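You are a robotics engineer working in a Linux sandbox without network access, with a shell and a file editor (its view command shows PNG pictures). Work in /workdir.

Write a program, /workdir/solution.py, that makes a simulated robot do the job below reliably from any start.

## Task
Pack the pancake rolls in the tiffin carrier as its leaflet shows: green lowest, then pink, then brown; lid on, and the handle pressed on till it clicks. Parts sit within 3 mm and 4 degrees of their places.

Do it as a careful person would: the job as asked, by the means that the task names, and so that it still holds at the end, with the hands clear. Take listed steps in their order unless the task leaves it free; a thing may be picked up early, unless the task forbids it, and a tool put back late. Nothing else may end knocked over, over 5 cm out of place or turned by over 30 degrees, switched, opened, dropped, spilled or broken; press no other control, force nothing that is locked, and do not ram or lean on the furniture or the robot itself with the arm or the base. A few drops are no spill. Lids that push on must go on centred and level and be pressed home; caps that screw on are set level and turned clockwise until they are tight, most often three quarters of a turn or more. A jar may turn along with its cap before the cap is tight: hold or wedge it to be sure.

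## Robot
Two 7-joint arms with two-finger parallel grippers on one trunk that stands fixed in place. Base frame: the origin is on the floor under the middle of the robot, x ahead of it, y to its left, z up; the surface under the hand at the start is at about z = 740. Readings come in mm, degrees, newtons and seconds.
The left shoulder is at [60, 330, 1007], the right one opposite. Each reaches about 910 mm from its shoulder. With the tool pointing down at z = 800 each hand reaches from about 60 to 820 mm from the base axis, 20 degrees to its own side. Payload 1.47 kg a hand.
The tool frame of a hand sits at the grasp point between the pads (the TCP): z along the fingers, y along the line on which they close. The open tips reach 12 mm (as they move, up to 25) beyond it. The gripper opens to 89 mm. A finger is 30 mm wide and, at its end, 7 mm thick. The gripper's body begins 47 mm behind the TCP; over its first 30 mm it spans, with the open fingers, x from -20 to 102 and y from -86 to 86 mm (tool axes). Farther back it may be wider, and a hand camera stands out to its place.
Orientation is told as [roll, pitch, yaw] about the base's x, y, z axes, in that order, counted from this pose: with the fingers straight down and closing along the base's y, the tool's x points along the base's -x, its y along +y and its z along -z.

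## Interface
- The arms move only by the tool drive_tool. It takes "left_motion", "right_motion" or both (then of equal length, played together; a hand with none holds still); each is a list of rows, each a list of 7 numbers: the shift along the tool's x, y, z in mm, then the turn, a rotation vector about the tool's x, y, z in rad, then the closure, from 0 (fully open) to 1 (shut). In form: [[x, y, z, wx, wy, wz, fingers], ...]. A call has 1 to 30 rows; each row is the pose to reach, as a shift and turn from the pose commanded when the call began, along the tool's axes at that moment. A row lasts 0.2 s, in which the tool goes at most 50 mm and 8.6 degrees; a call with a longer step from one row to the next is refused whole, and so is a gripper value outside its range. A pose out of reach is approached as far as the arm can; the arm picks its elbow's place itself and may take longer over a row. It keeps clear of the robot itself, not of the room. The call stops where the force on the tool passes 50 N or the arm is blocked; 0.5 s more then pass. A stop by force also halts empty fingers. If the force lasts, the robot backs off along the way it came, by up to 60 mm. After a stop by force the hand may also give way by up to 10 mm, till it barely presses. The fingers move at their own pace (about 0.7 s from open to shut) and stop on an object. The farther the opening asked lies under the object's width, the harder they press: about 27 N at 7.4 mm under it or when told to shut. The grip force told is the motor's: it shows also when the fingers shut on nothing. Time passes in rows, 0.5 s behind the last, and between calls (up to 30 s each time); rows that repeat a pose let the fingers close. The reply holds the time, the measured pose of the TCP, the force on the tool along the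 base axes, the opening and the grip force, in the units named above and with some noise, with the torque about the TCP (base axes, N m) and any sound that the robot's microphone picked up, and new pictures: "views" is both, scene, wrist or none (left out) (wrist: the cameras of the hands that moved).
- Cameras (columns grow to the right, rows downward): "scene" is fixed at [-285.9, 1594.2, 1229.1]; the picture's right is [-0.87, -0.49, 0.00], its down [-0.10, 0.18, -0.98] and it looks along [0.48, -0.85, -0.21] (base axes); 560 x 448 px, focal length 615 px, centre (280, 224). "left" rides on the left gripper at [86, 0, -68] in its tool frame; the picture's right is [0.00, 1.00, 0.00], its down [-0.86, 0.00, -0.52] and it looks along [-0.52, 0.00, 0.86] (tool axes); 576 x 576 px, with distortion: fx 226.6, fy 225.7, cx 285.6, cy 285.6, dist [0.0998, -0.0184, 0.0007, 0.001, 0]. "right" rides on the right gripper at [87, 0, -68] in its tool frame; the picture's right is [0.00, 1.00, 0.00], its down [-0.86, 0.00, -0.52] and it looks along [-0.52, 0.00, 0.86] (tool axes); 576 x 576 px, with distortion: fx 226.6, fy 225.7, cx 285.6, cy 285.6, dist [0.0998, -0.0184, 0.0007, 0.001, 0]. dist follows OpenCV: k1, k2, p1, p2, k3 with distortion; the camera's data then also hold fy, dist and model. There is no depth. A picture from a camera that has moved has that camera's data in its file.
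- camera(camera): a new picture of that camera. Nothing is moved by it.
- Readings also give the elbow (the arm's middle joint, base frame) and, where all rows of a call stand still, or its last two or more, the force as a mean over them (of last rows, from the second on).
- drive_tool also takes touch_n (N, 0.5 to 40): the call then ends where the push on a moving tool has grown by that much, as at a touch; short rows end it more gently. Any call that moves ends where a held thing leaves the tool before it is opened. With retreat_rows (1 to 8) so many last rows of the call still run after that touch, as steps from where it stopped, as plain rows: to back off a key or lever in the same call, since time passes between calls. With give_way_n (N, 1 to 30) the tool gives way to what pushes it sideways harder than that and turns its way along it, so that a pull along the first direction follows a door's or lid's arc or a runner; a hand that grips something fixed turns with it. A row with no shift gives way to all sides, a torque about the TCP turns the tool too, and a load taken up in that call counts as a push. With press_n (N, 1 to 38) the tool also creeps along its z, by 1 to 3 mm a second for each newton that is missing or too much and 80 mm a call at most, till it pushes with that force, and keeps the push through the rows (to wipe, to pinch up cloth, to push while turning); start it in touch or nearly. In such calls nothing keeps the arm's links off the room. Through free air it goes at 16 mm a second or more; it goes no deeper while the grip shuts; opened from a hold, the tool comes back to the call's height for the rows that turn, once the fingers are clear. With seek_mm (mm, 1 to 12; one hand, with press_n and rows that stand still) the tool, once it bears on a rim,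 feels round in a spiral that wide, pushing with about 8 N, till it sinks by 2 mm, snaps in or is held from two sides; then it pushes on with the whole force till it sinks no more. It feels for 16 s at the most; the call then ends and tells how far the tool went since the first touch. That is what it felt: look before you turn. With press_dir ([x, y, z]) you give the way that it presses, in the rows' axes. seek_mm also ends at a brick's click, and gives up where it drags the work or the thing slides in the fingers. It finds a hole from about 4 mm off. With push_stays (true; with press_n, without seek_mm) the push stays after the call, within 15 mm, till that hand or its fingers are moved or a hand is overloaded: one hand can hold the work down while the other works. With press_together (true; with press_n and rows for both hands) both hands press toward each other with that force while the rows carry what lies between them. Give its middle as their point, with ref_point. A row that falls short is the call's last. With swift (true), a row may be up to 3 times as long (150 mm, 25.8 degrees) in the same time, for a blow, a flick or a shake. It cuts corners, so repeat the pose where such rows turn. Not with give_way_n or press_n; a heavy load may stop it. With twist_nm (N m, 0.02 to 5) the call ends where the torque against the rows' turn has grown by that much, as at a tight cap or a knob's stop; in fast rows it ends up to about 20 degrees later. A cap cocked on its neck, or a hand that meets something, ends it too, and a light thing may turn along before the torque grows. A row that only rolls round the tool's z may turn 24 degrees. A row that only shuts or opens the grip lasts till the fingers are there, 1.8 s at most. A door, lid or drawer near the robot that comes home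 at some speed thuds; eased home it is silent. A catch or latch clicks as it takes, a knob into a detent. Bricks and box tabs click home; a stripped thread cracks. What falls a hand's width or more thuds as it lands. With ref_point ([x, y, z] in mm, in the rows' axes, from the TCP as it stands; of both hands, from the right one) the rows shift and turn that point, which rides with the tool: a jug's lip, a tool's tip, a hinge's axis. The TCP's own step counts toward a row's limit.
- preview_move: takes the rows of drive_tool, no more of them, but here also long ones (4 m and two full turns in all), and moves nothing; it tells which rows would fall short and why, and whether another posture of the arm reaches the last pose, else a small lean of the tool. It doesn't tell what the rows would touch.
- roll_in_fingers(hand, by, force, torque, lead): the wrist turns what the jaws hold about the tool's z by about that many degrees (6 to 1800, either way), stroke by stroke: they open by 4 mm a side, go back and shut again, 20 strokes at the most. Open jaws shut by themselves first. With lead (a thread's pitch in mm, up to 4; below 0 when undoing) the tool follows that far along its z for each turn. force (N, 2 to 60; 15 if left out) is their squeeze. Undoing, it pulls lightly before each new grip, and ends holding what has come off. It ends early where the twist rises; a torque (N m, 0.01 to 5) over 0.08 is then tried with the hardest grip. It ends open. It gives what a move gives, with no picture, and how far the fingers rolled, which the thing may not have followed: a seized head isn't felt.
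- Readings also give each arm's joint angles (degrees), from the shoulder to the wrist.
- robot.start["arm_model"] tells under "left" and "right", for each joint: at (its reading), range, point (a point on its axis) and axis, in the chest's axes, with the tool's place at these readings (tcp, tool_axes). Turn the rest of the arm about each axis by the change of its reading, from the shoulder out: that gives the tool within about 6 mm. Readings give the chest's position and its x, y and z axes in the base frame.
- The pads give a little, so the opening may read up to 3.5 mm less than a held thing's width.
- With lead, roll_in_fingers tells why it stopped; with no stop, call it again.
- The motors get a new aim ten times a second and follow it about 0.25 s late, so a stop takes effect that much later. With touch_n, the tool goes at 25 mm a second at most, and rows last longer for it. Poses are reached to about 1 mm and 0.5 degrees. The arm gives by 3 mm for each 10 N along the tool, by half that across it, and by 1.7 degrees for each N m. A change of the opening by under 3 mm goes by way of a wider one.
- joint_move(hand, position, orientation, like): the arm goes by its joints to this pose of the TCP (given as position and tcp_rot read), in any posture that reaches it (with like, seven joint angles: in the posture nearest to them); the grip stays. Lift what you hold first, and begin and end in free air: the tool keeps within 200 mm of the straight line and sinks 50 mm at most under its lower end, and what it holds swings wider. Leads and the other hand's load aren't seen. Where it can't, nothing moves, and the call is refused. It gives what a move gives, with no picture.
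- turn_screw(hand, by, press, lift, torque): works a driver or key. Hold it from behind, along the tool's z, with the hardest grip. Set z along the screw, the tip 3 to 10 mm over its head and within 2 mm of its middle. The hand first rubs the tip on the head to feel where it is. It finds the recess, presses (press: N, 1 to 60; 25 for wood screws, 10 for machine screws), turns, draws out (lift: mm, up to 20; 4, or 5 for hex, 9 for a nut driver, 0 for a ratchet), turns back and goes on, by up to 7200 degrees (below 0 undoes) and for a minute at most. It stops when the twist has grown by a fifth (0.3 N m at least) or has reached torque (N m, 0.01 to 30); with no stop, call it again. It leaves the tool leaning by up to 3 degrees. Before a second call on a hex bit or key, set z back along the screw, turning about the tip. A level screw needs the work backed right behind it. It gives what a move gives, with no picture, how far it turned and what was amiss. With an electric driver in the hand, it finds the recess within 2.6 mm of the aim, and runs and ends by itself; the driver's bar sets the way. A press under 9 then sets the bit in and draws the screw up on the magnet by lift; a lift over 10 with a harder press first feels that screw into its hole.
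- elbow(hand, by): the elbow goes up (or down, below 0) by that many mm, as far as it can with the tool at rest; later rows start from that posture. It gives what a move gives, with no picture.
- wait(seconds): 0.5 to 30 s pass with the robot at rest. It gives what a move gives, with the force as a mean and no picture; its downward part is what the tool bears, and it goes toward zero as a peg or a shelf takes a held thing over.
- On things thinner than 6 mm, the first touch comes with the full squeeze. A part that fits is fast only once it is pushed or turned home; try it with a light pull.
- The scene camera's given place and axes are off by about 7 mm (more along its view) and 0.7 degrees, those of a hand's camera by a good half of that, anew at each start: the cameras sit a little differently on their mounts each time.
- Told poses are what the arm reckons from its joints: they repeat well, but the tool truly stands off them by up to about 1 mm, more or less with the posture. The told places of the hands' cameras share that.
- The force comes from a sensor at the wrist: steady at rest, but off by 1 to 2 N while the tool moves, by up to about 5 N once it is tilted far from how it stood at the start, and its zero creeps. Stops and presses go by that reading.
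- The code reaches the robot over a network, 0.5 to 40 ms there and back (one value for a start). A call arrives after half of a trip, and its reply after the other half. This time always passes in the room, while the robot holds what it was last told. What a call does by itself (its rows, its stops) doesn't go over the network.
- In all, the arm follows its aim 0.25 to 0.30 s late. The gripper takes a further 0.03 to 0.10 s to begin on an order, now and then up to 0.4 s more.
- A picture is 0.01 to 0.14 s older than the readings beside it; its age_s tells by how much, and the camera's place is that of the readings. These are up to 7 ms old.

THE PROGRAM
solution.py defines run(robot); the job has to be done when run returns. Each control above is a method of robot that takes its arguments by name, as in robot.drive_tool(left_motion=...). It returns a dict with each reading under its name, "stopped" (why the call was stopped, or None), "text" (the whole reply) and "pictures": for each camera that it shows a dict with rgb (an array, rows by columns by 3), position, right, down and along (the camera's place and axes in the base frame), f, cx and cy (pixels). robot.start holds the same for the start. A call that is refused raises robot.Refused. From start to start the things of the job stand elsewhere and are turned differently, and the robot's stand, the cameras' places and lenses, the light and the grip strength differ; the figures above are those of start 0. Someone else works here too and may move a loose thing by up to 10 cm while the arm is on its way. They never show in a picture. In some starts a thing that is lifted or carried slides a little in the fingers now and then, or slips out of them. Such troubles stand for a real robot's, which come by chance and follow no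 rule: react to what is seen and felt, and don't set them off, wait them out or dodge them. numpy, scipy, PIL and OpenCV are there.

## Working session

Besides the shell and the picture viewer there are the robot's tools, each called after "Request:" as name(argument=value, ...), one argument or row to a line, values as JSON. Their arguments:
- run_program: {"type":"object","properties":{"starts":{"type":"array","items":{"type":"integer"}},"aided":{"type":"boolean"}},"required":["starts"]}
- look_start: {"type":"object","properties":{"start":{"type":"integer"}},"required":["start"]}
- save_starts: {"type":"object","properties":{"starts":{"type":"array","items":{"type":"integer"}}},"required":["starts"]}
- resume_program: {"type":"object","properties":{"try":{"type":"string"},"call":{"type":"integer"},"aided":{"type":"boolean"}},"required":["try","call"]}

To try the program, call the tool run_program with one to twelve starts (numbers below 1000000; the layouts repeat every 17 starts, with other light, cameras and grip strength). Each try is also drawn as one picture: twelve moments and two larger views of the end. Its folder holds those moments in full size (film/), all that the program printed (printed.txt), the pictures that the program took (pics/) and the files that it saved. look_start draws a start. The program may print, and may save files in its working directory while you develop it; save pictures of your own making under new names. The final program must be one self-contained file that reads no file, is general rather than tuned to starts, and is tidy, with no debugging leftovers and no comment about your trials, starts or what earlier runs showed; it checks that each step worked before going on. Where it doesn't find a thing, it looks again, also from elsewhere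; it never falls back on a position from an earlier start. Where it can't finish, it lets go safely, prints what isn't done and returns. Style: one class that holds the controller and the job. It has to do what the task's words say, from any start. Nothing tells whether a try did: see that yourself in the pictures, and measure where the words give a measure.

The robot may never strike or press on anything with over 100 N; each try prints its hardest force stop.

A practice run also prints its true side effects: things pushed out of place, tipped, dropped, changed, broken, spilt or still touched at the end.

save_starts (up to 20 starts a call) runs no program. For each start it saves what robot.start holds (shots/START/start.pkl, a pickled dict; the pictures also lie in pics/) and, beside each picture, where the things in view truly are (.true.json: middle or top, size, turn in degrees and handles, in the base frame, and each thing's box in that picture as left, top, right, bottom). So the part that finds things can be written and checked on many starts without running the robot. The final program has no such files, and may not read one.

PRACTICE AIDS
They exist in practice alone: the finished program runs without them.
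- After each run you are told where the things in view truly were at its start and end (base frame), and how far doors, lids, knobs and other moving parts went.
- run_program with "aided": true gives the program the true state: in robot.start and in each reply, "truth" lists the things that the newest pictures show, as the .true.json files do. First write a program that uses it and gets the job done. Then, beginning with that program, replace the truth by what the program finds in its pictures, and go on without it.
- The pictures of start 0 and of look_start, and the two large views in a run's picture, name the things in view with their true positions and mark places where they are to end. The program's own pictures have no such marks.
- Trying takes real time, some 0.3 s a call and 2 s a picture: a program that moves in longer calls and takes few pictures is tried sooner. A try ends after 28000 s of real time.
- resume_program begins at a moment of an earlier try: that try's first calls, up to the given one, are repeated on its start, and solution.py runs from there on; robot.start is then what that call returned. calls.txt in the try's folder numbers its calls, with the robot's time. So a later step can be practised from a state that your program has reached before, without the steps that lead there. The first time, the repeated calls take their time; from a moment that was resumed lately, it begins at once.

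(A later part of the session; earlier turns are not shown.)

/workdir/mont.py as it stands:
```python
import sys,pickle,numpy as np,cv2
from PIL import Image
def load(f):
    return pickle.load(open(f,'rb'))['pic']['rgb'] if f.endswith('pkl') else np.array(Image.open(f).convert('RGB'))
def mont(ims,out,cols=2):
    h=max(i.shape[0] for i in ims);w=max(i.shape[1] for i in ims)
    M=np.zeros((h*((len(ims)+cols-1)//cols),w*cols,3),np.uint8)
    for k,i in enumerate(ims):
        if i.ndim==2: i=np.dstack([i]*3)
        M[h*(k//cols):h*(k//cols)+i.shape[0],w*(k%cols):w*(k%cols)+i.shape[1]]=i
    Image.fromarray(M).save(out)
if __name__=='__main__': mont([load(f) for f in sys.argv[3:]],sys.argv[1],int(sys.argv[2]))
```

```bash
cd /workdir && cat src/50_find.py src/60_watch.py
```

```text
    # ---------------------------------------------------------------- finding parts

    @staticmethod
    def tints(rgb):
        logs = np.log(rgb + 6)
        return np.stack([logs[..., 0] - logs[..., 1], logs[..., 2] - logs[..., 1], np.log(rgb.mean(axis=-1) + 6)], -1)

    def learn_table_colour(self, views):
        tints = np.vstack([self.tints(blur(view.rgb, 1.5))[view.free > 0] for view in views])
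        greenish = (tints[:, 0] < -0.1) & (tints[:, 0] > -0.45) & (tints[:, 1] > -0.35)
        self.table_colour[self.hand] = np.median(tints[greenish], axis=0)

    def likeness(self, rgb, colour, hand):
        """From 0 to 1, how well pixels of a hand's camera match a named colour."""
        tints, (low, high) = self.tints(rgb) - self.table_colour[hand], np.array(COLOURS[colour], np.float32).T
        inside = np.minimum(tints - low, high - tints) / np.float32([0.1, 0.16, 0.4])
        return np.clip(0.5 + inside.min(axis=-1), 0, 1)

    @staticmethod
    def outline(thing, view, spacing=2.5):
        """Points, tangents, normals and colours of a part's edges in a view."""
        pieces = []
        for points, colour, thickness in PARTS[thing.kind].outlines:
            points, tangents, normals = silhouette(apply(thing.pose, points), view.camera[:3, 3], spacing)
            pieces.append((points + thickness * normals, tangents, normals, np.full(len(points), colour)))
        return [np.concatenate(column) for column in zip(*pieces)]

    def visible(self, points, view, thing):
        """Which points of a part show in a view, past the hand, the part itself and the other parts."""
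        shown = sample(view.free, project(view, points)) > 0.99
        way = view.camera[:3, 3] - points
        steps = np.minimum(np.r_[4:70:2.0, 70:260:3.0], norm(way, axis=1)[:, None])
        probes = points[:, None] + unit(way)[:, None] * steps[..., None]
        screens = [thing] * (thing.kind not in LAYERS) + self.others(thing, self.load)
        if self.load and self.load is not thing:
            screens.append(SimpleNamespace(kind=self.load.kind, pose=view.tool @ self.in_hand))
        for other in screens:
            near = shown[:, None] & (norm(probes - other.pose[:3, 3], axis=2) < PARTS[other.kind].radius)
            if near.any():
                near[near] = distance_to(other, probes[near]) < (-0.7 if other is thing else 0.5)
                shown &= ~near.any(axis=1)
        return shown

    def share_visible(self, thing, view):
        return self.visible(self.outline(thing, view, 8)[0], view, thing).mean()

    def edge_profiles(self, view, points, tangents, normals, colours, reach):
        """Edge strength across an outline, in half pixels to either side, and the size of a pixel there."""
        centres = project(view, points)
        along = unit(project(view, points + 0.1 * tangents) - centres)
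        outward = (project(view, points + 0.1 * normals) - centres) * 10
        outward -= along * (outward * along).sum(axis=1, keepdims=True)
        steps = np.arange(-2 * reach - 5, 2 * reach + 6) / 2
        lines = centres[:, None] + unit(outward)[:, None] * steps[:, None]
        rgb = sum(sample(view.rgb, lines + along[:, None] * shift) for shift in (-2, -1, 0, 1, 2)) / 5
        rgb = (rgb[:, :-2] + rgb[:, 1:-1] + rgb[:, 2:]) / 3
        inner, outer = rgb[:, :-8], rgb[:, 8:]
        strength = norm(rgb[:, 5:-3] - rgb[:, 3:-5], axis=2) / (rgb.mean(axis=(1, 2))[:, None] + 25)
        for colour in set(colours) - {""}:
            rows = colours == colour
            if colour in COLOURS:
                fall = self.likeness(inner[rows], colour, view.hand) - self.likeness(outer[rows], colour, view.hand)
                strength[rows] *= np.clip(2 * fall, 0, 1)
            else:
                strength[rows] *= (inner[rows].sum(axis=2) < outer[rows].sum(axis=2)) == (colour == "dark")
        strength *= sample(view.free, lines[:, 5:-5]) > 0.5
        return strength, 1 / np.maximum(norm(outward, axis=1), 1e-3)

    def match_edges(self, thing, view, reach):
        """For each visible outline point: how it moves with the part, and its edge's distance and strength."""
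        edges = self.outline(thing, view)
        shown = self.visible(edges[0], view, thing)
        if not shown.any():
            return np.zeros((0, 6)), np.zeros(0), np.zeros(0)
        points, tangents, normals, colours = (column[shown] for column in edges)
        strength, pixel = self.edge_profiles(view, points, tangents, normals, colours, reach)
        before, here, after = strength[:, :-2], strength[:, 1:-1], strength[:, 2:]
        offsets = (np.arange(1 - 2 * reach, 2 * reach)
                   + ((after - before) / np.maximum(4 * here - 2 * (after + before), 1e-6)).clip(-1, 1)) / 2
        peaks = (here > before) * (here >= after) * here ** 2 / (here ** 2 + 0.07 ** 2)
        best = np.arange(len(points)), (peaks * np.exp(-(offsets / reach) ** 2)).argmax(axis=1)
        local, facing = apply(inv(thing.pose), points), normals @ thing.pose[:3, :3]
        return np.c_[facing, np.radians(np.cross(local, facing))] / pixel[:, None], offsets[best], peaks[best]

    def fit(self, thing, views, freedom=RESTING, searches=(12, 8, 5, 3, 2, 2)):
        """Moves a part's pose onto the edges that the views show. Gives the share of its outline that is found.

        The freedom is how far off the pose may be, along and about the part's own axes.
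        """
        prior, change, stiffness = thing.pose, np.zeros(6), 4 / np.square(freedom)
        fewest, found = 0.2 * len(self.outline(thing, views[0])[0]), 0.0
        for reach in searches:
            rows, misses, weights = map(np.concatenate, zip(*(self.match_edges(thing, view, reach) for view in views)))
            step = np.zeros(6)
            for scale in (reach, reach / 2, reach / 4, reach / 4):
                trust = weights / (1 + ((misses - rows @ step) / scale) ** 2) ** 2
                step = np.linalg.solve(rows.T * trust @ rows + np.diag(stiffness),
                                       rows.T @ (trust * misses) - stiffness * change)
            change += step
            thing.pose = prior @ nudge(change)
            found = weights @ (abs(misses - rows @ step) < 1.3) / max(len(rows), fewest)
        return found

    def confirm(self, thing, views, freedom=RESTING, searches=(12, 8, 5, 3, 2, 2), enough=0.45):
        """Whether the views show a part about where it is believed to be. If so, its pose is refined."""
        believed, results = thing.pose, [(enough, thing.pose)]
        for reaches in (searches, (4, 3, 2, 2)):
            thing.pose = believed
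            results.append((self.fit(thing, views, freedom, reaches), thing.pose))
            if results[-1][0] > 0.72:
                break
        thing.pose = max(results, key=lambda result: result[0])[1]
        return thing.pose is not believed

    def best_turn(self, thing, views):
        """Turns a round part so that its lugs or posts lie on the strongest edges."""
        def score(pose):
            total = 0.0
            for view in views:
                edges = self.outline(SimpleNamespace(kind=thing.kind, pose=pose), view)
                outer = norm(apply(inv(pose), edges[0])[:, :2], axis=1) > 74
                strength = self.edge_profiles(view, *(column[outer] for column in edges), 2)[0].max(axis=1)
                total += np.sum(strength / (strength + 0.1))
            return total

        thing.pose = max((thing.pose @ pose_of(yaw=yaw) for yaw in range(-90, 90, 2)), key=score)

    def from_above(self, views, colour, level):
        """A map of how well each place at a height matches a colour; zero where no view shows it."""
        ground, total, seen = MAP + level * UP, 0, 0
        for view in views:
            pixels = project(view, ground)
            weight = sample(view.free, pixels) * (300 / norm(ground - view.camera[:3, 3], axis=2)) ** 4
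            total = total + weight * sample(self.likeness(blur(view.rgb, 0.8), colour, view.hand), pixels)
            seen = seen + weight
        return (total / np.maximum(seen, 0.02)).astype(np.float32)

    def find_table(self, views):
        """Finds the table, and its far right corner, by which the walls and the shelf are placed."""
        table = self.from_above(views, "table", TABLE_Z)
        rows, columns = (np.flatnonzero(table.sum(axis=axis) * MAP_STEP > 200) for axis in (1, 0))
        self.on_table[rows[0]:rows[-1], columns[0]:columns[-1]] = True
        self.corner = MAP[rows[-1], columns[0]] + TABLE_Z * UP

    def floor_under(self, place):
        """The height of the table or the tray at a place."""
        trays = [thing for thing in self.others() if "tray" in thing.kind]
        return TABLE_Z + TRAY_FLOOR * any(distance_to(thing, np.r_[place[:2], TABLE_Z]) < 0 for thing in trays)

    def candidates(self, kind, views, floor=None):
        """Poses at which the views show a part's patch of colour, the likeliest first."""
        colour, height, size = PARTS[kind].patch
        match = self.from_above(views, colour, (floor or TABLE_Z + 2) + height) * self.on_table
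        for thing in self.others():
            if colour == "grey" == PARTS[thing.kind].patch[0] and thing.kind != kind:
                match *= distance_to(thing, MAP + (TABLE_Z + 2) * UP) > 2
        half = int(norm(size) / 2 / MAP_STEP) + 8
        offsets = (np.indices((2 * half + 1,) * 2).transpose(1, 2, 0) - half) * MAP_STEP
        yaws = np.arange(-180, 0, min(10.0, 900 / size[0])) if len(size) == 2 else [0.0]
        scores, poses = [], []
        for yaw in yaws:
            local = abs(offsets @ pose_of(yaw=yaw)[:2, :2]) if len(size) == 2 else norm(offsets, axis=2)[..., None]
            beyond = (local - np.array(size) / 2).max(axis=2)
            inside, around = beyond < 0, (beyond > 2) & (beyond < 12)
            scores.append(cv2.filter2D(match, -1, inside / inside.sum() - around / around.sum()))
        score, turn = np.max(scores, axis=0), np.argmax(scores, axis=0)
        score *= MAP[..., 0] < self.corner[0] - 80
        while score.max() > 0.15 and len(poses) < PARTS[kind].count + 6:
            at = np.unravel_index(score.argmax(), score.shape)
            place = MAP[at] + (floor or self.floor_under(MAP[at])) * UP
            poses.append(pose_of(place, yaw=yaws[turn[at]]) @ PARTS[kind].stance)
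            score[norm(MAP - MAP[at], axis=2) < np.clip(0.6 * size[0], 30, 60)] = 0
        return poses

    def identify(self, thing, poses, views):
        """Takes the first of the poses that no twin has and that the part's outline bears out, if there is one."""
        twins = [other.pose[:3, 3] for other in self.others(thing) if other.kind == thing.kind]
        for pose in poses:
            if any(norm(pose[:3, 3] - twin) < 0.5 * PARTS[thing.kind].radius for twin in twins):
                continue
            thing.pose = pose
            best = sorted(views, key=lambda view: -self.share_visible(thing, view) / gap(view.camera, pose)[0])[:3]
            if self.share_visible(thing, best[0]) < 0.25:
                continue
            if thing.kind in ("frame", "tin") and self.fit(thing, best) > 0.2:
                self.best_turn(thing, best)
            if self.confirm(thing, best, enough=0.5):
                return True
        thing.pose = None
        return False

    # ---------------------------------------------------------------- keeping track of parts

    def survey(self):
        """Calibrates both cameras and finds every part."""
        for self.hand in SIDE:
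            self.unwind()
        views = []
        for hand in ("right", "left"):
            self.work_with(hand)
            views += self.calibrate()
            self.learn_table_colour([view for view in views if view.hand == hand])
        self.find_table(views)
        for kind in PARTS:
            poses = self.candidates(kind, views)
            for thing in self.of_kind(kind):
                self.identify(thing, poses, views)

    def look_at(self, points, height=170.0, axes=None, unlike=None):
        """Takes a picture from the handiest pose over the posts that shows the points past the fingers."""
        middle = points.mean(axis=0)
        now = self.coordinates(pose_of(middle, self.tool[:3, :3] if axes is None else axes))
        ahead = bearing(middle - SHOULDER[self.hand])
        turns = [now[3:], *block((now[3], ahead - 50, ahead, ahead + 50), [0], (0, 20, 35, 50))]
        offsets = block(range(-150, 151, 30), range(-150, 151, 30), [height])
        if unlike:
            offsets = offsets[norm((middle + offsets - unlike.camera[:3, 3])[:, :2], axis=1) > 100]
        options = sorted(itertools.product(turns, offsets),
                         key=lambda option: norm(option[0] - now[3:]) * (3 if self.load else 1) + norm(option[1][:2]))
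        best, most = None, -1.0
        for turn, offset in options:
            axes = attitude(*turn)
            tool = pose_of(middle + offset - axes @ CAMERA_IN_TOOL, axes)
            tool = shifted(tool, max(8 - self.headroom(tool), 0) * UP)
            x, y, z = (sight := apply(inv(tool), points) - CAMERA_IN_TOOL).T
            shown = (x < 0.2 * z) & (x > -0.95 * z) & (abs(y) < 0.9 * np.hypot(x, z))
            if self.load and shown.mean() > most + 0.08:
                probes = CAMERA_IN_TOOL + unit(sight)[:, None] * np.arange(30, 180, 3)[:, None]
                shown &= distance_to(SimpleNamespace(kind=self.load.kind, pose=self.in_hand), probes).min(axis=1) > 3
            if shown.mean() > most + 0.08 and self.strain(tool, self.hand) < 0.8 and self.free_room([tool]) > 15:
                best, most = tool, shown.mean()
                if most > 0.92:
                    break
        if best is None:
            raise RuntimeError("the camera cannot be brought there")
        self.travel(best)
        return self.look()

    def whereabouts(self, thing, last_seen, views):
        """Poses at which a lost part may be. A roll may also have fallen into the top tin."""
        top = self.stack[-1]
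        if thing is top and top is not self.frame:
            return self.candidates(thing.kind, views, last_seen[2, 3])
        poses = self.candidates(thing.kind, views)
        if thing.kind in LAYERS and top.kind == "tin":
            inside = self.candidates(thing.kind, views, top.pose[2, 3] + TIN_FLOOR + 3)
            poses = [pose for pose in inside if self.in_carrier(pose)] + poses
        return poses

    def search(self, thing):
        """Looks for a part that is not where it was believed to be: near there first, then all over the table."""
        places = [] if thing.pose is None else [np.r_[thing.pose[:2, 3], TABLE_Z]]
        places += sorted(block((430, 680), (-330, -100, 130, 400), [TABLE_Z]),
                         key=lambda place: norm(place - (places or [self.tool[:3, 3]])[0]))
        last_seen, thing.pose = thing.pose, None
        for place in places:
            if not self.load and place[1] * SIDE[self.hand] < -300:
                self.work_with("left" if place[1] > 0 else "right")
            views = [self.look_at(place + ring(140, 0, 24), height=340)]
            if self.identify(thing, self.whereabouts(thing, last_seen, views), views):
                views.append(self.look_at(apply(thing.pose, PARTS[thing.kind].corners), unlike=views[0]))
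                self.confirm(thing, views, RESTING if among(thing, self.stack) else FALLEN)
                self.settle(thing)
                return views
        raise LookupError(f"the {thing.kind} is nowhere to be seen")

    def settle(self, thing):
        """Puts a part that was measured to lie about flat on the table or a tray exactly so."""
        rest = self.floor_under(thing.pose[:3, 3]) + PARTS[thing.kind].stance[2, 3]
        if max(abs(thing.pose[2, 3] - rest), np.radians(tilt_of(thing.pose)) * PARTS[thing.kind].radius) < 2.5:
            thing.pose = pose_of(np.r_[thing.pose[:2, 3], rest], yaw=yaw_of(thing.pose))

    def still_there(self, thing, view):
        """False if a view ought to show a part and does not."""
        believed = thing.pose
        there = self.share_visible(thing, view) < 0.3 or self.confirm(thing, [view], enough=0.25)
        there, thing.pose = there and gap(believed, thing.pose)[0] < 8, believed
        return there

    def missing_near(self, thing, view):
        """The loose parts around a part that a view shows to have gone."""
        return [other for other in self.others(thing) if PARTS[other.kind].openings
                and not self.in_carrier(other.pose) and gap(other.pose, thing.pose)[0] < 230
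                and self.share_visible(other, view) > 0.6 and not self.still_there(other, view)]

    def follow_carrier(self, views):
        """Refines the carrier's pose by its top part and its posts, and tells whether the views show it there."""
        top, before = self.stack[-1], self.stack[-1].pose
        if not self.confirm(top, views, freedom=(4, 4, 1, 0.3, 0.3, 3)):
            return False
        self.carry_along(before)
        if top is not self.frame:
            self.frame.pose = pose_of(np.r_[top.pose[:2, 3], self.frame.pose[2, 3]], yaw=yaw_of(self.frame.pose))
            self.fit(self.frame, views, (1.5, 1.5, 0.5, 0.1, 0.1, 2), (8, 5, 3, 2, 2))
        return True

    def carry_along(self, before):
        """Moves all that is packed as the top part has moved from an earlier pose."""
        top = self.stack[-1]
        top.pose = upright(top.pose)
        for thing in self.stack[:-1] + self.packed_rolls:
            thing.pose = top.pose @ inv(upright(before)) @ thing.pose

    def locate_carrier(self, axes=None):
        """Looks at the carrier from where it shows well, and finds it anew if it has been moved."""
        top, before = self.stack[-1], self.stack[-1].pose
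        height = PARTS[top.kind].skin[:, 2].max() if top is not self.frame else 0
        views = [self.look_at(apply(before, ring(85, height, 24)), axes=axes)]
        if self.follow_carrier(views):
            return views
        carrier = [(thing, inv(before) @ thing.pose) for thing in self.stack + self.packed_rolls]
        for thing, _ in carrier:
            thing.pose = before if thing is top else None
        try:
            return self.search(top)
        finally:
            found = before if top.pose is None else top.pose
            for thing, relative in carrier:
                thing.pose = found @ relative

    def holds(self, thing):
        """Whether the fingers press on something as wide as a part."""
        width = PARTS[thing.kind].openings[2]
        return abs(self.reading("grip_width") - width) < 3.5 and self.reading("grip_force") > 0.3

    def check_load(self, view):
        """Measures how the load sits in the fingers. If it has left them, it is looked for."""
        load = self.load
        freedom = PINCHED if load.kind in LAYERS else LOOSE
        if not (self.holds(load) and self.confirm(load, [view], freedom, (24, 16, 10, 6, 4, 3, 2))):
            self.load = None
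            self.search(load)
            raise RuntimeError(f"the {load.kind} has left the hand")
        self.in_hand = inv(view.tool) @ load.pose
```

```bash
cd /workdir && cat src/70_handle.py src/80_job.py
```

```text
    # ---------------------------------------------------------------- choosing grips

    def seats(self, kind, bed=0):
        """The poses in which a part sits right on the top of the carrier."""
        top = self.stack[-1].pose
        if kind in LAYERS:
            return [top @ pose_of([BED_PITCH * bed, 0, TIN_FLOOR + ROLL_MIDDLE], yaw=yaw) for yaw in (90, -90)]
        if kind == "lid":
            return [top @ pose_of((TIN_HEIGHT - LID_PLUG) * UP, yaw=yaw) for yaw in range(0, 360, 45)]
        height = POST_HEIGHT - SOCKET_DEPTH if kind == "handle" else BASE_HEIGHT + TIN_HEIGHT * (len(self.stack) - 1)
        return [upright(self.frame.pose) @ pose_of(height * UP, yaw=yaw) for yaw in (0, 180)]

    def way_down(self, kind, seat):
        """A part's pose before it goes down to its seat, and where it is let go."""
        inward = (self.stack[-1].pose[:3, 3] - seat[:3, 3]) * [1, 1, 0]
        if not self.in_carrier(seat):
            return shifted(seat, 50 * UP), shifted(seat, 2 * UP)
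        if kind in LAYERS:
            return shifted(seat, 50 * UP + 0.28 * inward), shifted(seat, 10 * UP + 0.052 * inward)
        return shifted(seat, (self.frame.pose[2, 3] + POST_HEIGHT + 14 - seat[2, 3]) * UP), seat

    def difficulty(self, hand, tools, opening, thing, room_wanted):
        """How tight and how strained it is for a hand to pass these poses; infinite if it cannot."""
        strain = max(self.strain(tool, hand) for tool in tools)
        if strain > 1:
            return np.inf
        points = self.hand_points(tools, hand, opening)
        points[:, 2] = points[:, 2].clip(self.floor_under(tools[0][:3, 3]) + 5)
        room = self.room_for(points, thing)
        return np.inf if room < 0.1 else strain ** 2 + 4 * np.exp(-room / room_wanted)

    def taking(self, thing, hand, grip):
        tool = thing.pose @ grip
        tools = [tool, backed_off(tool, 20), backed_off(tool, HOVER), shifted(tool, HOVER * UP)]
        return self.difficulty(hand, tools, self.opening_for(thing), thing, 2.0)

    def opening_for(self, thing):
        """How wide the fingers go round a part: only just wide enough where it lies in the carrier."""
        return PARTS[thing.kind].openings[3 if self.in_carrier(thing.pose) else 0]

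    def in_carrier(self, pose):
        return norm((pose - self.frame.pose)[:2, 3]) < POST_RADIUS - 15

    def setting(self, thing, hand, grip, seats):
        """The difficulty of the easiest of the seats, and that seat's index."""
        costs = []
        for seat in seats:
            above, down = (pose @ grip for pose in self.way_down(thing.kind, seat))
            tools = [down, shifted(down, (above - down)[:3, 3] / 3), above]
            costs.append(self.difficulty(hand, tools, np.mean(PARTS[thing.kind].openings[2:]), thing, 1.5))
        return min(costs), int(np.argmin(costs))

    def best_grip(self, thing, seats, cramped=False):
        """The cost, hand and grip of the easiest way to take a part to one of the seats."""
        takes = sorted(((awkward + self.taking(thing, hand, grip), hand, grip)
                        for hand in SIDE for grip, awkward in grips(thing.kind, cramped)), key=lambda take: take[0])
        best = (np.inf, None, None)
        for cost, hand, grip in takes:
            if cost >= best[0]:
                break
            cost += self.setting(thing, hand, grip, seats)[0]
            if cost < best[0]:
                best = (cost, hand, grip)
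        return best

    def free_seats(self, thing):
        """Poses on the roomiest spot of the table that both hands reach."""
        def room(place):
            points = place + np.vstack([ring(radius, 9, 24) for radius in (0, 35, 70, 105, 140)])
            return min(distance_to(other, points).clip(None, 25).mean() for other in self.others(thing))

        place = max(block(range(380, 561, 30), range(-180, 181, 30), [TABLE_Z]),
                    key=lambda place: room(place) - norm(place[:2] - [470, 0]) / 100)
        return [pose_of(place, yaw=yaw_of(self.frame.pose) + yaw) @ PARTS[thing.kind].stance
                for yaw in (90, -90, 45, -45, 135, -135, 0, 180)]

    # ---------------------------------------------------------------- taking and setting down

    def pick_up(self, thing, hand, grip, errand):
        """Takes a part, after a last look at it from right above. The errand is what is to be done with it."""
        self.work_with(hand)
        self.opening[hand] = self.opening_for(thing)
        self.travel(backed_off(thing.pose @ grip, HOVER))
        believed, above, view = thing.pose, self.tool, self.look()
        seen = self.confirm(thing, [view], searches=(18, 12, 8, 5, 3, 2))
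        missing = self.missing_near(thing, view) if seen else [thing]
        for other in missing:
            self.search(other)
        if missing or gap(believed, thing.pose)[0] > 10:
            raise RuntimeError(f"something has been moved at the {thing.kind}")
        self.settle(thing)
        tool = thing.pose @ grip
        if self.move(backed_off(tool, 35), tool, step=5, touch_n=3) and gap(self.tool, tool)[0] > 3:
            self.move(above)
            raise RuntimeError(f"the fingers met something beside the {thing.kind}")
        self.set_opening(PARTS[thing.kind].openings[1])
        if not self.holds(thing):
            self.set_opening(self.opening_for(thing))
            self.move(above)
            self.search(thing)
            raise RuntimeError(f"the fingers missed the {thing.kind}")
        self.load, self.in_hand, self.errand = thing, inv(grip), errand
        self.carry(self.way_down(thing.kind, thing.pose)[0], step=12)

    def carry(self, *poses, **options):
        """Moves the load straight through poses of its own, and tells why it stopped short, if it did."""
        return self.move(*(pose @ inv(self.in_hand) for pose in poses), **options)

    def let_go(self, seat):
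        """Opens the fingers just enough, and draws them back along themselves."""
        load, self.load = self.load, None
        load.pose = seat
        self.set_opening(PARTS[load.kind].openings[3])
        self.move(backed_off(self.tool, 40), step=10)

    def seat_for_load(self, seats):
        cost, index = self.setting(self.load, self.hand, inv(self.in_hand), seats)
        return seats[index] if cost < np.inf else None

    def put_aside(self):
        """Sets the load down on a free spot of the table."""
        self.check_load(self.look())
        seats = self.free_seats(self.load)
        seat = next((seat for seat in seats if self.seat_for_load([seat]) is not None), None)
        if seat is None:
            raise RuntimeError(f"there is no room for the {self.load.kind}")
        above, down = self.way_down(self.load.kind, seat)
        self.travel(above @ inv(self.in_hand))
        self.carry(shifted(down, 8 * UP), step=5, touch_n=3) or self.carry(seat, step=1.5, touch_n=2)
        self.let_go(seat)

    def bring_over(self, bed=0):
        """Brings the load over its seat, looks at both once more, and gives the seat."""
        def chosen_seat():
            seat = self.seat_for_load(self.seats(kind, bed))
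            if seat is None:
                self.errand = self.put_aside
                raise RuntimeError(f"the {kind} needs another grip")
            return seat

        kind = self.load.kind
        self.check_load(self.look())
        views = self.locate_carrier((chosen_seat() @ inv(self.in_hand))[:3, :3])
        planned = chosen_seat()
        self.travel(self.way_down(kind, planned)[0] @ inv(self.in_hand))
        view = self.look()
        self.check_load(view)
        if not (self.still_there(self.stack[-1], view) and self.follow_carrier([view, *views])):
            raise RuntimeError("the carrier has been moved")
        return min(self.seats(kind, bed), key=lambda seat: gap(seat, planned)[1])

    def leave_on_carrier(self, seat):
        self.unchecked = self.load
        self.stack.append(self.load)
        self.let_go(seat)

    def lay_roll(self, bed):
        seat = self.bring_over(bed)
        above, down = self.way_down(self.load.kind, seat)
        fingers = apply(down @ inv(self.in_hand), hand_shape(round(PARTS[self.load.kind].openings[3])).points)
        fingers = fingers[fingers[:, 2] < seat[2, 3] + 11]
        sink = next((sink for sink in np.arange(9.5, 0, -0.5)
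                     if distance_to(self.stack[-1], fingers - sink * UP).min(initial=9) > 0.4), 0)
        down = shifted(down, -sink * UP)
        if self.carry(above, down, step=4, touch_n=2) and gap(self.load.pose, down)[0] > 4:
            self.carry(above, step=10)
            raise RuntimeError("the roll met something on its way into the tin")
        self.let_go(seat)

    def thread_tin(self):
        """Lowers a tin with its lugs over the posts. A lug that lands on a post shows by the torque."""
        seat = self.bring_over()
        tips = (self.frame.pose[2, 3] + POST_HEIGHT - LUG_HEIGHT - seat[2, 3]) * UP
        above = self.way_down("tin", seat)[0]
        if not self.carry(above, shifted(seat, tips + 6 * UP), step=5, touch_n=3):
            for slide in (0, 1.5, -1.5, 3, -3):
                aim = seat @ pose_of([slide, 0, 0])
                if not self.carry(shifted(aim, tips + 5 * UP), shifted(aim, tips - 14 * UP), step=2, touch_n=3):
                    self.carry(shifted(aim, 7 * UP), step=5, touch_n=4) or self.carry(shifted(aim, -3 * UP), step=1.5, touch_n=3)
                    break
                self.carry(shifted(aim, tips + 5 * UP), step=5)
        if self.load.pose[2, 3] > seat[2, 3] + 3:
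            self.carry(above, step=10)
            raise RuntimeError("the tin did not go down the posts")
        self.leave_on_carrier(seat)

    def set_lid(self):
        seat = self.bring_over()
        above = self.way_down("lid", seat)[0]
        self.carry(above, shifted(seat, 10 * UP), step=5, touch_n=3) or self.carry(shifted(seat, -5 * UP), step=1.5, touch_n=6)
        if self.load.pose[2, 3] > seat[2, 3] + 3:
            self.carry(above, step=10)
            raise RuntimeError("the lid did not go home")
        self.leave_on_carrier(seat)

    def press_handle(self):
        """Presses the handle's sockets onto the posts till they click."""
        seat = self.bring_over()
        above = self.way_down("handle", seat)[0]
        self.sounds.clear()
        for slide in (0, 1.5, -1.5, 3, -3):
            aim = seat @ pose_of([slide, 0, 0])
            self.carry(shifted(aim, (SOCKET_DEPTH + 5) * UP), step=5, touch_n=4)
            self.carry(shifted(aim, -2 * UP), step=1.5, touch_n=4)
            if self.load.pose[2, 3] < seat[2, 3] + SOCKET_DEPTH - 7:
                self.carry(shifted(aim, -8 * UP), step=1, touch_n=15)
                break
            self.carry(shifted(aim, (SOCKET_DEPTH + 5) * UP), step=5)
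        if not self.sounds:
            self.carry(above, step=2, touch_n=5)
            raise RuntimeError("the handle did not click")
        self.leave_on_carrier(seat)

    # ---------------------------------------------------------------- the job

    def loose(self, kind):
        """The parts of a kind that are not packed yet, all with known places."""
        things = [thing for thing in self.of_kind(kind) if not among(thing, self.stack + self.packed_rolls)]
        for thing in things:
            if thing.pose is None:
                self.search(thing)
        return things

    def move_aside(self, thing):
        """Takes a part to lay it on a free spot, where it is out of the way and easier to take."""
        cost, hand, grip = self.best_grip(thing, self.free_seats(thing), cramped=True)
        if cost == np.inf:
            raise LookupError(f"no hand can take the {thing.kind}")
        self.pick_up(thing, hand, grip, self.put_aside)

    def fetch(self, thing, plan, errand):
        """Picks a part up as planned. Where no grip would get it to its seat, it is laid elsewhere first."""
        cost, hand, grip = plan
        if cost < np.inf:
            self.pick_up(thing, hand, grip, errand)
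        else:
            self.move_aside(thing)

    def hemmed_in(self):
        """A loose part that would be hard to take once all the tins are stacked beside it, if there is one."""
        def ease(thing):
            return min(awkward + self.taking(thing, hand, grip) for hand in SIDE for grip, awkward in grips(thing.kind))

        near = [thing for thing in self.others() if thing.kind in (*LAYERS, "handle")
                and POST_RADIUS < gap(thing.pose, self.frame.pose)[0] < 220]
        self.things += [SimpleNamespace(kind="tin", pose=shifted(self.frame.pose, (BASE_HEIGHT + TIN_HEIGHT * level) * UP))
                        for level in range(3)]
        hard = next((thing for thing in near if ease(thing) > 4), None)
        del self.things[-3:]
        return hard

    def misfit(self, thing, seats):
        """How far a part is off the nearest of the seats, as a share of what the task allows."""
        seat = min(seats, key=lambda seat: gap(thing.pose, seat)[1])
        angle = tilt_of(thing.pose) if thing.kind == "lid" else gap(thing.pose, seat)[1]
        return max(norm((thing.pose - seat)[:2, 3]) / 3, angle / 4)

    def add_part(self, kind):
        """Tells whether a tin, the lid or the handle is seen to be on. If not, one is fetched."""
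        self.locate_carrier()
        if self.unchecked:
            thing, self.unchecked = self.stack.pop(), None
            if kind == "handle" or self.misfit(thing, self.seats(kind)) < 1.1:
                self.stack.append(thing)
                return True
        thing = min(self.loose(kind), key=lambda thing: (not self.in_carrier(thing.pose), norm(thing.pose[:2, 3])))
        if kind == "tin" and (neighbour := self.hemmed_in()):
            self.move_aside(neighbour)
        else:
            errand = {"tin": self.thread_tin, "lid": self.set_lid, "handle": self.press_handle}[kind]
            self.fetch(thing, self.best_grip(thing, self.seats(kind)), errand)
        return False

    def bedded(self, colour):
        """Looks into the top tin, and gives the rolls that lie right there by their beds."""
        views = self.locate_carrier()
        inside, right = [roll for roll in self.loose(colour) if self.in_carrier(roll.pose)], {}
        for roll in inside:
            seen = self.confirm(roll, views)
            misfit, bed = min((self.misfit(roll, self.seats(colour, bed)), bed) for bed in BEDS)
            if not seen or misfit > 2:
                self.search(roll)
            elif misfit < (1.0 if bed and len(inside) == len(BEDS) else 0.8):
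                right[bed] = roll
        return right

    def add_rolls(self, colour):
        """Tells whether three rolls are seen to lie right in the top tin. If not, one is fetched."""
        right = self.bedded(colour)
        beds = [bed for bed in BEDS if bed not in right]
        rolls = [roll for roll in self.loose(colour) if not among(roll, right.values())]
        if not beds:
            self.packed_rolls += right.values()
        elif 0 in right:
            self.move_aside(right[0])
        else:
            plans = {(index, bed): self.best_grip(roll, self.seats(colour, bed))
                     for index, roll in enumerate(rolls) for bed in beds}
            first = min(itertools.permutations(range(len(rolls))), key=lambda order: (
                not self.in_carrier(rolls[order[0]].pose), sum(min(plans[pair][0], 30) for pair in zip(order, beds))))[0]
            self.fetch(rolls[first], plans[first, beds[0]], partial(self.lay_roll, beds[0]))
        return not beds

    def complete(self, kind):
        """Works at one step of the leaflet till it is seen to be done."""
        step, rounds = (self.add_rolls, 24) if kind in LAYERS else (self.add_part, 16)
        for _ in range(rounds):
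            try:
                if self.load:
                    self.errand()
                elif step(kind):
                    return
            except RuntimeError as mishap:
                print(f"Once more: {mishap}.")
        raise LookupError("too many attempts went wrong")

    def pack(self):
        steps = [kind for colour in LAYERS for kind in ("tin", colour)] + ["lid", "handle"]
        try:
            self.survey()
            while steps:
                self.complete(steps[0])
                steps.pop(0)
            print("The carrier is packed.")
        except (RuntimeError, LookupError, self.robot.Refused) as reason:
            print(f"Not done: {', '.join(steps)} ({reason}).")
        self.park()


def run(robot):
    TiffinPacker(robot).pack()
```

```bash
cd /workdir && cat dev.py plansim.py ed.py lf.sh show.py
```

```text
# ---- development hooks
import pickle, time, traceback, builtins, os
np.set_printoptions(precision=1, suppress=True, linewidth=200)
_N={'carrier frame':'frame','enamel tin':'tin','enamel lid':'lid','carrier handle':'handle','green pancake roll':'green','pink pancake roll':'pink','brown pancake roll':'brown'}
_LOG=open('log.txt','w'); _REC=[]; _SUM=[]
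def _log(*a): print(*a,file=_LOG,flush=True)
class _Robot:
    def __init__(s,r): s.r=r; s.start=r.start; s.Refused=r.Refused; s.n=0; s.truth=[]; s.ey=0; s.t=0
    def __getattr__(s,name):
        def call(**k):
            s.n+=1; d=getattr(s.r,name)(**k); s.t=d.get('time',s.t)
            if name=='camera': s.truth=d.get('truth') or []; return d
            h=k.get('hand') or ('left' if 'left_motion' in k else 'right'); s.ey=min(s.ey,d['right_elbow'][1]) if s.n>5 else 0
            ex=[l[:110] for l in d['text'].splitlines() if not l.startswith(('left_','right_','left joints','right joints','chest','time','truth'))]
            _log('     #%d t%.0f %s %s'%(s.n,s.t,name[:5],h[0]),len(k.get(h+'_motion',[])),{a:b for a,b in k.items() if 'motion' not in a and a!='hand'} or '',np.array(d[h+'_position']),np.array(d[h+'_tcp_rot']),'F',np.array(d[h+'_ft_force']),'w',d[h+'_grip_width'],d[h+'_grip_force'],'J',np.array(d[h+'_joint angles']).astype(int),ex or '')
            return d
        return call
def _err(p,th):
    c=[t for t in p.robot.truth if _N.get(t['name'])==th.kind]
    if not c or th.pose is None: return ''
    mid=apply(th.pose,[0,0,{'tin':22.5,'lid':18,'handle':34.3,'frame':90}.get(th.kind,0)])
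    t=min(c,key=lambda t:norm(t['centre']-mid))
    return 'err %s yaw %.1f tilt %.1f/%s'%(mid-t['centre'],0 if th.kind=='lid' else wrap(yaw_of(th.pose)-t['yaw'],180),tilt_of(th.pose),t['tilt'])
def _state(p):
    T=p.robot.truth; f=[t for t in T if t['name']=='carrier frame']
    if not f: return ''
    F=pose_of([*f[0]['centre'][:2],0],yaw=f[0]['yaw'])
    return 'frame %s %d '%(f[0]['centre'][:2],f[0]['yaw'])+' '.join('%s(%.1f,%.1f,%d|%d,%d)'%(_N[t['name']][:2],*apply(inv(F),t['centre']),0 if 'lid' in t['name'] else wrap(t['yaw']-f[0]['yaw'],90),t['tilt']) for t in sorted(T,key=lambda t:t['centre'][2]) if t['name'] in _N and t is not f[0] and norm(apply(inv(F),t['centre'])[:2])<75)
class Dev(TiffinPacker):
    def look(p):
        v=super().look(); v.n=p.robot.n
        _REC.append(dict(view=SimpleNamespace(**{k:x for k,x in vars(v).items() if k not in('rgb','free')}),truth=p.robot.truth,things=[(t.kind,t.pose) for t in p.things],load=next((i for i,t in enumerate(p.things) if t is p.load),None),mount=p.mount,colour=p.table_colour,corner=p.corner))
        _log('   #%d LOOK'%v.n,_state(p)); return v
    def fit(p,th,views,*a,**k):
        b=th.pose; r=super().fit(th,views,*a,**k)
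        if p.quiet is not None: p.quiet.append(float(r)); return r
        _log('   fit',th.kind,[v.n for v in views],'sup %.2f'%r,th.pose[:3,3],'%.1f'%yaw_of(th.pose),'moved %.1f %.1f'%gap(b,th.pose),_err(p,th) if views[0].n==_REC[-1]['view'].n else ''); return r
    def still_there(p,th,v):
        p.quiet=[]; r=super().still_there(th,v); q=p.quiet; p.quiet=None
        if q and (not r or max(q)<.5): _log('   still_there',th.kind,r,np.round(q,2).tolist())
        return r
    quiet=None
    def misfit(p,th,seats):
        r=super().misfit(th,seats)
        if r<5: _log('   misfit',th.kind,'%.2f'%r,apply(inv(p.stack[-1].pose),th.pose[:3,3]))
        return r
def _trace(name):
    f=getattr(TiffinPacker,name)
    def g(p,*a,**k):
        _log('>',name,*[getattr(x,'kind',x if isinstance(x,(str,int,float)) else '') for x in a],p.coordinates(a[0].pose@a[2]) if name=='pick_up' else '')
        try: return f(p,*a,**k)
        except Exception as e:
            if not hasattr(e,'seen'): e.seen=1; _log('!!',name,repr(e)); _SUM.append('#%d %s'%(p.robot.n,str(e)[:70]))
            raise
    setattr(Dev,name,g)
for _n in 'survey complete add_part add_rolls pick_up search locate_carrier check_load put_aside lay_roll thread_tin set_lid press_handle let_go move_aside stand_up'.split():
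    if hasattr(TiffinPacker,_n): _trace(_n)
def run(robot):
    p=Dev(_Robot(robot)); t0=time.process_time()
    try:
        p.pack()
        if 'extra' in globals(): extra(p)
    except Exception: _log(traceback.format_exc()); print(traceback.format_exc()[-600:])
    p.robot.camera(camera='scene'); _log('END',_state(p),_SUM,'calls',p.robot.n,'pics',len(_REC),'t',p.robot.t,'cpu %.0f'%(time.process_time()-t0),'elbow',p.robot.ey)
    pickle.dump(_REC,open('rec.pkl','wb'))
"""Kinematic dry run of the job on the true layouts (no pictures)."""
from kin2 import *
import time
class Fake:
    class Refused(Exception): pass
    def __init__(s):
        s.T={h:pose_of([540,240*SIDE[h],1080],attitude(0)) for h in SIDE}; s.q={h:ik(h,[89,16,-88,97,16,82,0],s.T[h]) for h in SIDE}; s.Q=[]; s.ne=0; s.w={h:89. for h in SIDE}; s.n=0; s.start={**s.rep(),'arm_model':AM,'chest position':[0,0,1007]}
    def rep(s):
        d={'stopped':None,'text':'heard: snap'}
        for h in SIDE: d.update({h+'_position':s.T[h][:3,3],h+'_tcp_rot':Rotation.from_matrix(s.T[h][:3,:3]@FINGERS_DOWN).as_euler('xyz',degrees=True),h+'_grip_width':s.w[h],h+'_grip_force':1.,h+'_ft_force':[0,0,0],h+'_ft_torque':[0,0,0],h+'_joint angles':s.q[h],h+'_elbow':fk(h,s.q[h])[1][3]})
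        return d
    def drive_tool(s,**k):
        s.n+=1
        for h in SIDE:
            if h+'_motion' in k:
                for r in np.array(k[h+'_motion']):
                    g=s.T[h]@nudge(np.r_[r[:3],np.degrees(r[3:6])]); s.q[h]=ik(h,s.q[h],g,n=2)
                    s.Q.append([*s.q[h],-SIDE[h]*swivel(h,s.q[h]),house(s.q['right']),gap(fk(h,s.q[h])[0],g)[0]])
                r=np.array(k[h+'_motion'][-1]); s.T[h]=s.T[h]@nudge(np.r_[r[:3],np.degrees(r[3:6])]); s.w[h]=max(89*(1-r[6]),s.minw)
        return s.rep()
    minw=0
    def elbow(s,hand,by):
        s.ne+=1; q=s.q[hand]; z=fk(hand,q)[1][3,2]+by
        for _ in range(60):
            _,P,A=fk(hand,q); nv=np.linalg.svd(np.c_[np.cross(A,s.T[hand][:3,3]-P)/1000,A*.3].T)[2][-1]
            if abs(P[3,2]-z)<1: break
            q=ik(hand,q+nv*np.clip((z-P[3,2])/(fk(hand,q+nv)[1][3,2]-P[3,2]),-4,4),s.T[hand],n=1)
        s.q[hand]=q; return s.rep()
def world(s,rng=None):
    TT=[t for t in tthings(truth(s)) if 'tray' not in t.kind]
    c=np.mean([t.pose[:3,3] for t in TT if t.kind in('tin','lid')],0)
    dx=50 if c[0]>655 else 0; dy=round((c[1]-370)/50)*50
    TT+=[SimpleNamespace(kind='red tray',pose=pose_of([*c[:2],740],yaw=yaw_of([t for t in TT if t.kind=='lid'][0].pose))),SimpleNamespace(kind='leaflet',pose=pose_of([810+dx,-79+dy,740],yaw=-90)@PARTS['leaflet'].stance)]
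    TT+=[t for t in tthings(truth(s)) if t.kind=='white tray'] or [SimpleNamespace(kind='white tray',pose=pose_of([618+dx,-220+dy,740],yaw=-90))]
    return TT,np.array([995+dx*.7,-530+dy,740.])
class Dry(TiffinPacker):
    def survey(p):
        for p.hand in SIDE: p.park()
    def look(p): p.pics+=1; return SimpleNamespace(tool=p.tool)
    def fit(p,thing,*a,**k): thing.pose=thing.pose.copy(); return 1.
    def still_there(p,*a): return True
    def missing_near(p,*a): return []
    def pull_test(p,*a): return True
    def pick_up(p,thing,hand,grip,e):
        p.robot.minw=PARTS[thing.kind].openings[2]
        p.log.append('%s/%s %s %.1f'%(thing.kind[:2],hand[0],p.coordinates(thing.pose@grip)[3:].round().astype(int).tolist(),p.cost)); super().pick_up(thing,hand,grip,e)
    def fetch(p,thing,plan,e): p.cost=plan[0]; return super().fetch(thing,plan,e)
    def let_go(p,seat):
        l=p.load; super().let_go(seat)
        if p.in_carrier(l): l.pose=min([q for b in(-1,0,1) for q in p.seats(l.kind,b)],key=lambda q:sum(gap(q,l.pose)))
        else: l.pose[2,3]=740+PARTS[l.kind].stance[2,3]
if __name__=='__main__':
  for s in map(int,sys.argv[1:]):
    t0=time.time(); p=Dry(Fake()); p.things,p.corner=world(s); p.frame=p.of_kind('frame')[0]; p.stack=[p.frame]; p.pics=0; p.cost=-1; p.log=[]
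    print('start',s,p.frame.pose[:2,3],round(yaw_of(p.frame.pose))); p.pack(); print('  ',' | '.join(p.log).replace(', ',',')); print('   pics',p.pics,'calls',p.robot.n,'t %.0f'%(time.time()-t0),flush=True); Q=np.array(p.robot.Q); print('   ',Q.min(0).round().astype(int),Q.max(0).round().astype(int),'elbows',p.robot.ne)
def sub(f,*pairs):
    import glob
    f=glob.glob(f'/workdir/src/{f}*')[0]; s=open(f).read()
    for a,b in zip(pairs[::2],pairs[1::2]):
        assert s.count(a)==1,(f,s.count(a),a)
        s=s.replace(a,b)
    open(f,'w').write(s)
def meth(f,name,new):
    import glob,re
    f=glob.glob(f'/workdir/src/{f}*')[0]; s=open(f).read()
    m=re.search(r'(    @\w+\n)?    def '+name+r'\(.*?(?=\n    def |\n    @|\n    # ---|\n\ndef |\Z)',s,re.S); assert m,name
    open(f,'w').write(s[:m.start()]+new.lstrip('\n')+s[m.end()+(0 if new else 1):])
#!/bin/bash
/workdir/lg.sh $1 $2 $3 ${4:-170} | grep -v elbow | sed -E 's/ J \[[^]]*\]//; s/LOOK frame \[[^]]*\] -?[0-9]+/LOOK/' | grep -v "^> \(check\|add_\|locate\|let_go\)"
"""show.py KINDS(comma|all|none)[,true] run:n ..."""
from lab import *
ims=[]; K=sys.argv[1].split(',')
for a in sys.argv[2:]:
    run,n=a.split(':'); p,v=at(runviews(run),int(n))
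    if 'true' in K: p.things=v.truth
    ims.append(draw(p,v,[t for t in p.others() if t.kind in K or 'all' in K],1.5))
mont(ims,'/tmp/a.png',2)
```

```bash
cd /workdir && export OMP_NUM_THREADS=1 OPENBLAS_NUM_THREADS=1 && sed -i 's/p.in_carrier(l)/p.in_carrier(l.pose)/' plansim.py && cat kin2.py | head -20 && cat lab.py lg.sh && python plansim.py 4
```

```text
from kin import *
def house(q):
    T,P,A=fk('right',q); return (P[3]-100*A[3])[1]-47
def with_swivel(h,q,T,sw):
    q=ik(h,q,T,n=30)
    for _ in range(300):
        _,P,A=fk(h,q); J=np.c_[np.cross(A,T[:3,3]-P)/1000,A*.3].T; nv=np.linalg.svd(J)[2][-1]
        s=swivel(h,q); d=swivel(h,q+nv)-s
        if abs(s-sw)<.3: break
        q=ik(h,q+nv*np.clip((sw-s)/d,-4,4),T,n=2)
    return q
if __name__=='__main__':
  for q in ([35.5,-36.5,-19.5,139.5,0,0,0],[31.5,-36.5,-16.5,139.5,0,0,0],[16.5,-32.5,-6.5,132,0,0,0],[11.5,-33.5,-4.5,132,0,0,0],[13.5,-40.5,-13.5,137,0,0,0]): print(house(q))
  for s in range(17):
    d=pickle.load(open(f'shots/{s}/start.pkl','rb')); w=[t for t in truth(s) if 'enamel lid' in t['name']][0]['centre']
    q=np.array(d['right_joint angles']); T=pose_of(d['right_position'],attitude(0))
    g=with_swivel('right',[-50,-35,65,118,-30,80,30],T,33)
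    way=np.linspace(q,g,12)
    print(s,w[0]-717,w[1]-460,q,'%.0f'%house(q),g.round(),'%.0f'%min(map(house,way)),'dev %.0f'%max(norm((fk('right',x)[0]-T)[:3,3]) for x in way),'z %.0f'%min(fk('right',x)[0][2,3] for x in way))
  q=np.array(d['left_joint angles']); T=pose_of(d['left_position'],attitude(0))
import glob,pickle,json,sys
from mont import mont,load
exec(''.join(open(f).read() for f in sorted(glob.glob('/workdir/src/*.py'))))
np.set_printoptions(precision=2,suppress=True,linewidth=170)
def truth(s):
    T={}
    for c in ['scene','left','right']:
        for t in json.load(open(f'/workdir/shots/{s%17}/pics/000_{c}.true.json'))['things']: T[(t['name'],tuple(t['centre']))]=t
    return list(T.values())
def surveys():
    for f in sorted(glob.glob('/workdir/runs/*/survey.pkl')):
        V=pickle.load(open(f,'rb'))
        for v in V: v.rgb=v.rgb.astype(np.float32); v.free=v.free.astype(np.float32)
        yield int(f.split('start')[1].split('/')[0]),V
def startviews(s):
    d=pickle.load(open(f'/workdir/shots/{s}/start.pkl','rb')); out=[]
    p=TiffinPacker(SimpleNamespace(start=d,camera=lambda camera:d))
    for p.hand in SIDE: out.append(p.look())
    return out
NAME={'carrier frame':'frame','enamel tin':'tin','enamel lid':'lid','carrier handle':'handle','green pancake roll':'green','pink pancake roll':'pink','brown pancake roll':'brown','white parts tray':'white tray','red parts tray':'red tray','carrier leaflet':'leaflet'}
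def tthings(T):
    out=[]
    for t in T:
        k=NAME.get(t['name'])
        if k: out.append(SimpleNamespace(kind=k,pose=pose_of([*t['centre'][:2],t['centre'][2] if k in LAYERS else t['foot_top_z'][0]],yaw=t['yaw']),tilt=t['tilt']))
    return out
def err(th,TT):
    c=[t for t in TT if t.kind==th.kind]
    if not c: return np.full(4,np.nan)
    t=min(c,key=lambda t:norm(t.pose[:3,3]-th.pose[:3,3]))
    return np.r_[th.pose[:3,3]-t.pose[:3,3],0 if th.kind=='lid' else wrap(yaw_of(th.pose)-yaw_of(t.pose),180)]
def draw(p,view,things,k=2):
    im=cv2.resize(np.clip(view.rgb*1.3,0,255).astype(np.uint8),None,fx=k,fy=k,interpolation=cv2.INTER_CUBIC)
    for th in things:
        e=p.outline(th,view); sh=p.visible(e[0],view,th)
        for q in project(view,e[0][sh]): cv2.circle(im,tuple((((q+.5)*k-.5)*8).round().astype(int)),6,(255,255,0),-1,cv2.LINE_AA,3)
    return im
def packer0():
    s,V=next(surveys()); p=TiffinPacker(SimpleNamespace(start=None))
    for p.hand in SIDE:
        vs=[v for v in V if v.hand==p.hand]; p.learn_table_colour(vs); p.mount[p.hand]=inv(vs[0].told)@vs[0].camera
    return p
def oldview(p,f,hand):
    d=pickle.load(open('/workdir/runs/'+f+'.pkl','rb')); p.hand=hand
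    p.state={hand+'_position':d['pose'][0],hand+'_tcp_rot':Rotation.from_matrix(d['pose'][1]@FINGERS_DOWN).as_euler('xyz',degrees=True),hand+'_grip_width':d.get('w') or 89}
    p.robot=SimpleNamespace(camera=lambda camera:{'pictures':{hand:d['pic']},**p.state,'text':''})
    v=p.look(); v.truth=tthings(d['truth'] or []); return v
def rect(v,pose,ua,va,ur,vr,k=5,w=0):
    U,W=np.meshgrid(np.arange(ur[0],ur[1],1/k),np.arange(vr[1],vr[0],-1/k))
    P=np.full(U.shape+(3,),float(w)); P[...,ua]=U; P[...,va]=W
    px=project(v,apply(pose,P)).astype(np.float32)
    im=np.clip(cv2.remap(v.rgb,px,None,cv2.INTER_CUBIC),0,255).astype(np.uint8)
    for u in range(-200,200,10):
        for q in range(-200,200,10):
            cv2.circle(im,(int((u-ur[0])*k),int((vr[1]-q)*k)),2 if u%50==0 or q%50==0 else 1,(0,0,255) if u and q else (255,255,0),-1)
    return im
def runviews(run):
    d=glob.glob(f'/workdir/runs/{run}')[0]; R=pickle.load(open(d+'/rec.pkl','rb'))
    F=[f for f in sorted(glob.glob(d+'/pics/*.png'),key=lambda f:int(f.split('/')[-1].split('_')[0])) if '/000_' not in f and 'scene' not in f]
    assert len(F)==len(R),(len(F),len(R))
    return {r['view'].n:(r,f) for r,f in zip(R,F)}
def at(RV,n,p=None,final=True):
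    r,f=RV[n]; p=p or TiffinPacker(SimpleNamespace(start=None)); last=RV[max(RV)][0]
    p.mount=last['mount']; p.table_colour=last['colour']; p.corner=last['corner']
    for th,(k,q) in zip(p.things,r['things']): th.pose=q
    p.load=None if r['load'] is None else p.things[r['load']]
    v=SimpleNamespace(**vars(r['view'])); v.rgb=load(f).astype(np.float32); p.place_camera(v); v.truth=tthings(r['truth']); v.raw=r['truth']; p.hand=v.hand
    return p,v
#!/bin/bash
# lg.sh RUN FROMCALL TOCALL
awk -v a=$2 -v b=$3 '{if(match($0,/^ +#[0-9]+/)){s=substr($0,RSTART,RLENGTH);gsub(/[ #]/,"",s);n=s+0} if(n>=a&&n<=b)print}' /workdir/runs/$1/log.txt | sed -E "s/ +/ /g; s/\[ /[/g; s/ \]/]/g; s/'touch_n': //; s/stopped in row ([0-9]+) \((left|right) hand\): the force on the tool changed by as much as was asked[^']*/TOUCH\1/; s/drive //; s/\. / /g; s/\.\]/]/g; s/'stops so far: [0-9]+',? ?//" | cut -c1-${4:-200}
start 4 [655. 120.] -90
Not done: tin, brown, lid, handle (no hand can take the pink).
   br/l [-100,-14,12] -1.0 | ti/l [45,0,12] 0.0 | gr/r [63,-14,25] 1.4 | gr/l [-40,14,25] 1.4 | gr/l [-89,0,10] 0.1 | ti/l [45,0,3] 1.0 | pi/r [-42,14,31] 1.6 | pi/r [0,-14,19] 1.3 | pi/r [4,-6,19] 0.7
   pics 48 calls 146 t 26
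    [  17  -35 -162   52  -45    5 -114  -36 -626    0] [ 149   63  -25  147   82   89  105   50 -191    8] elbows 34
```

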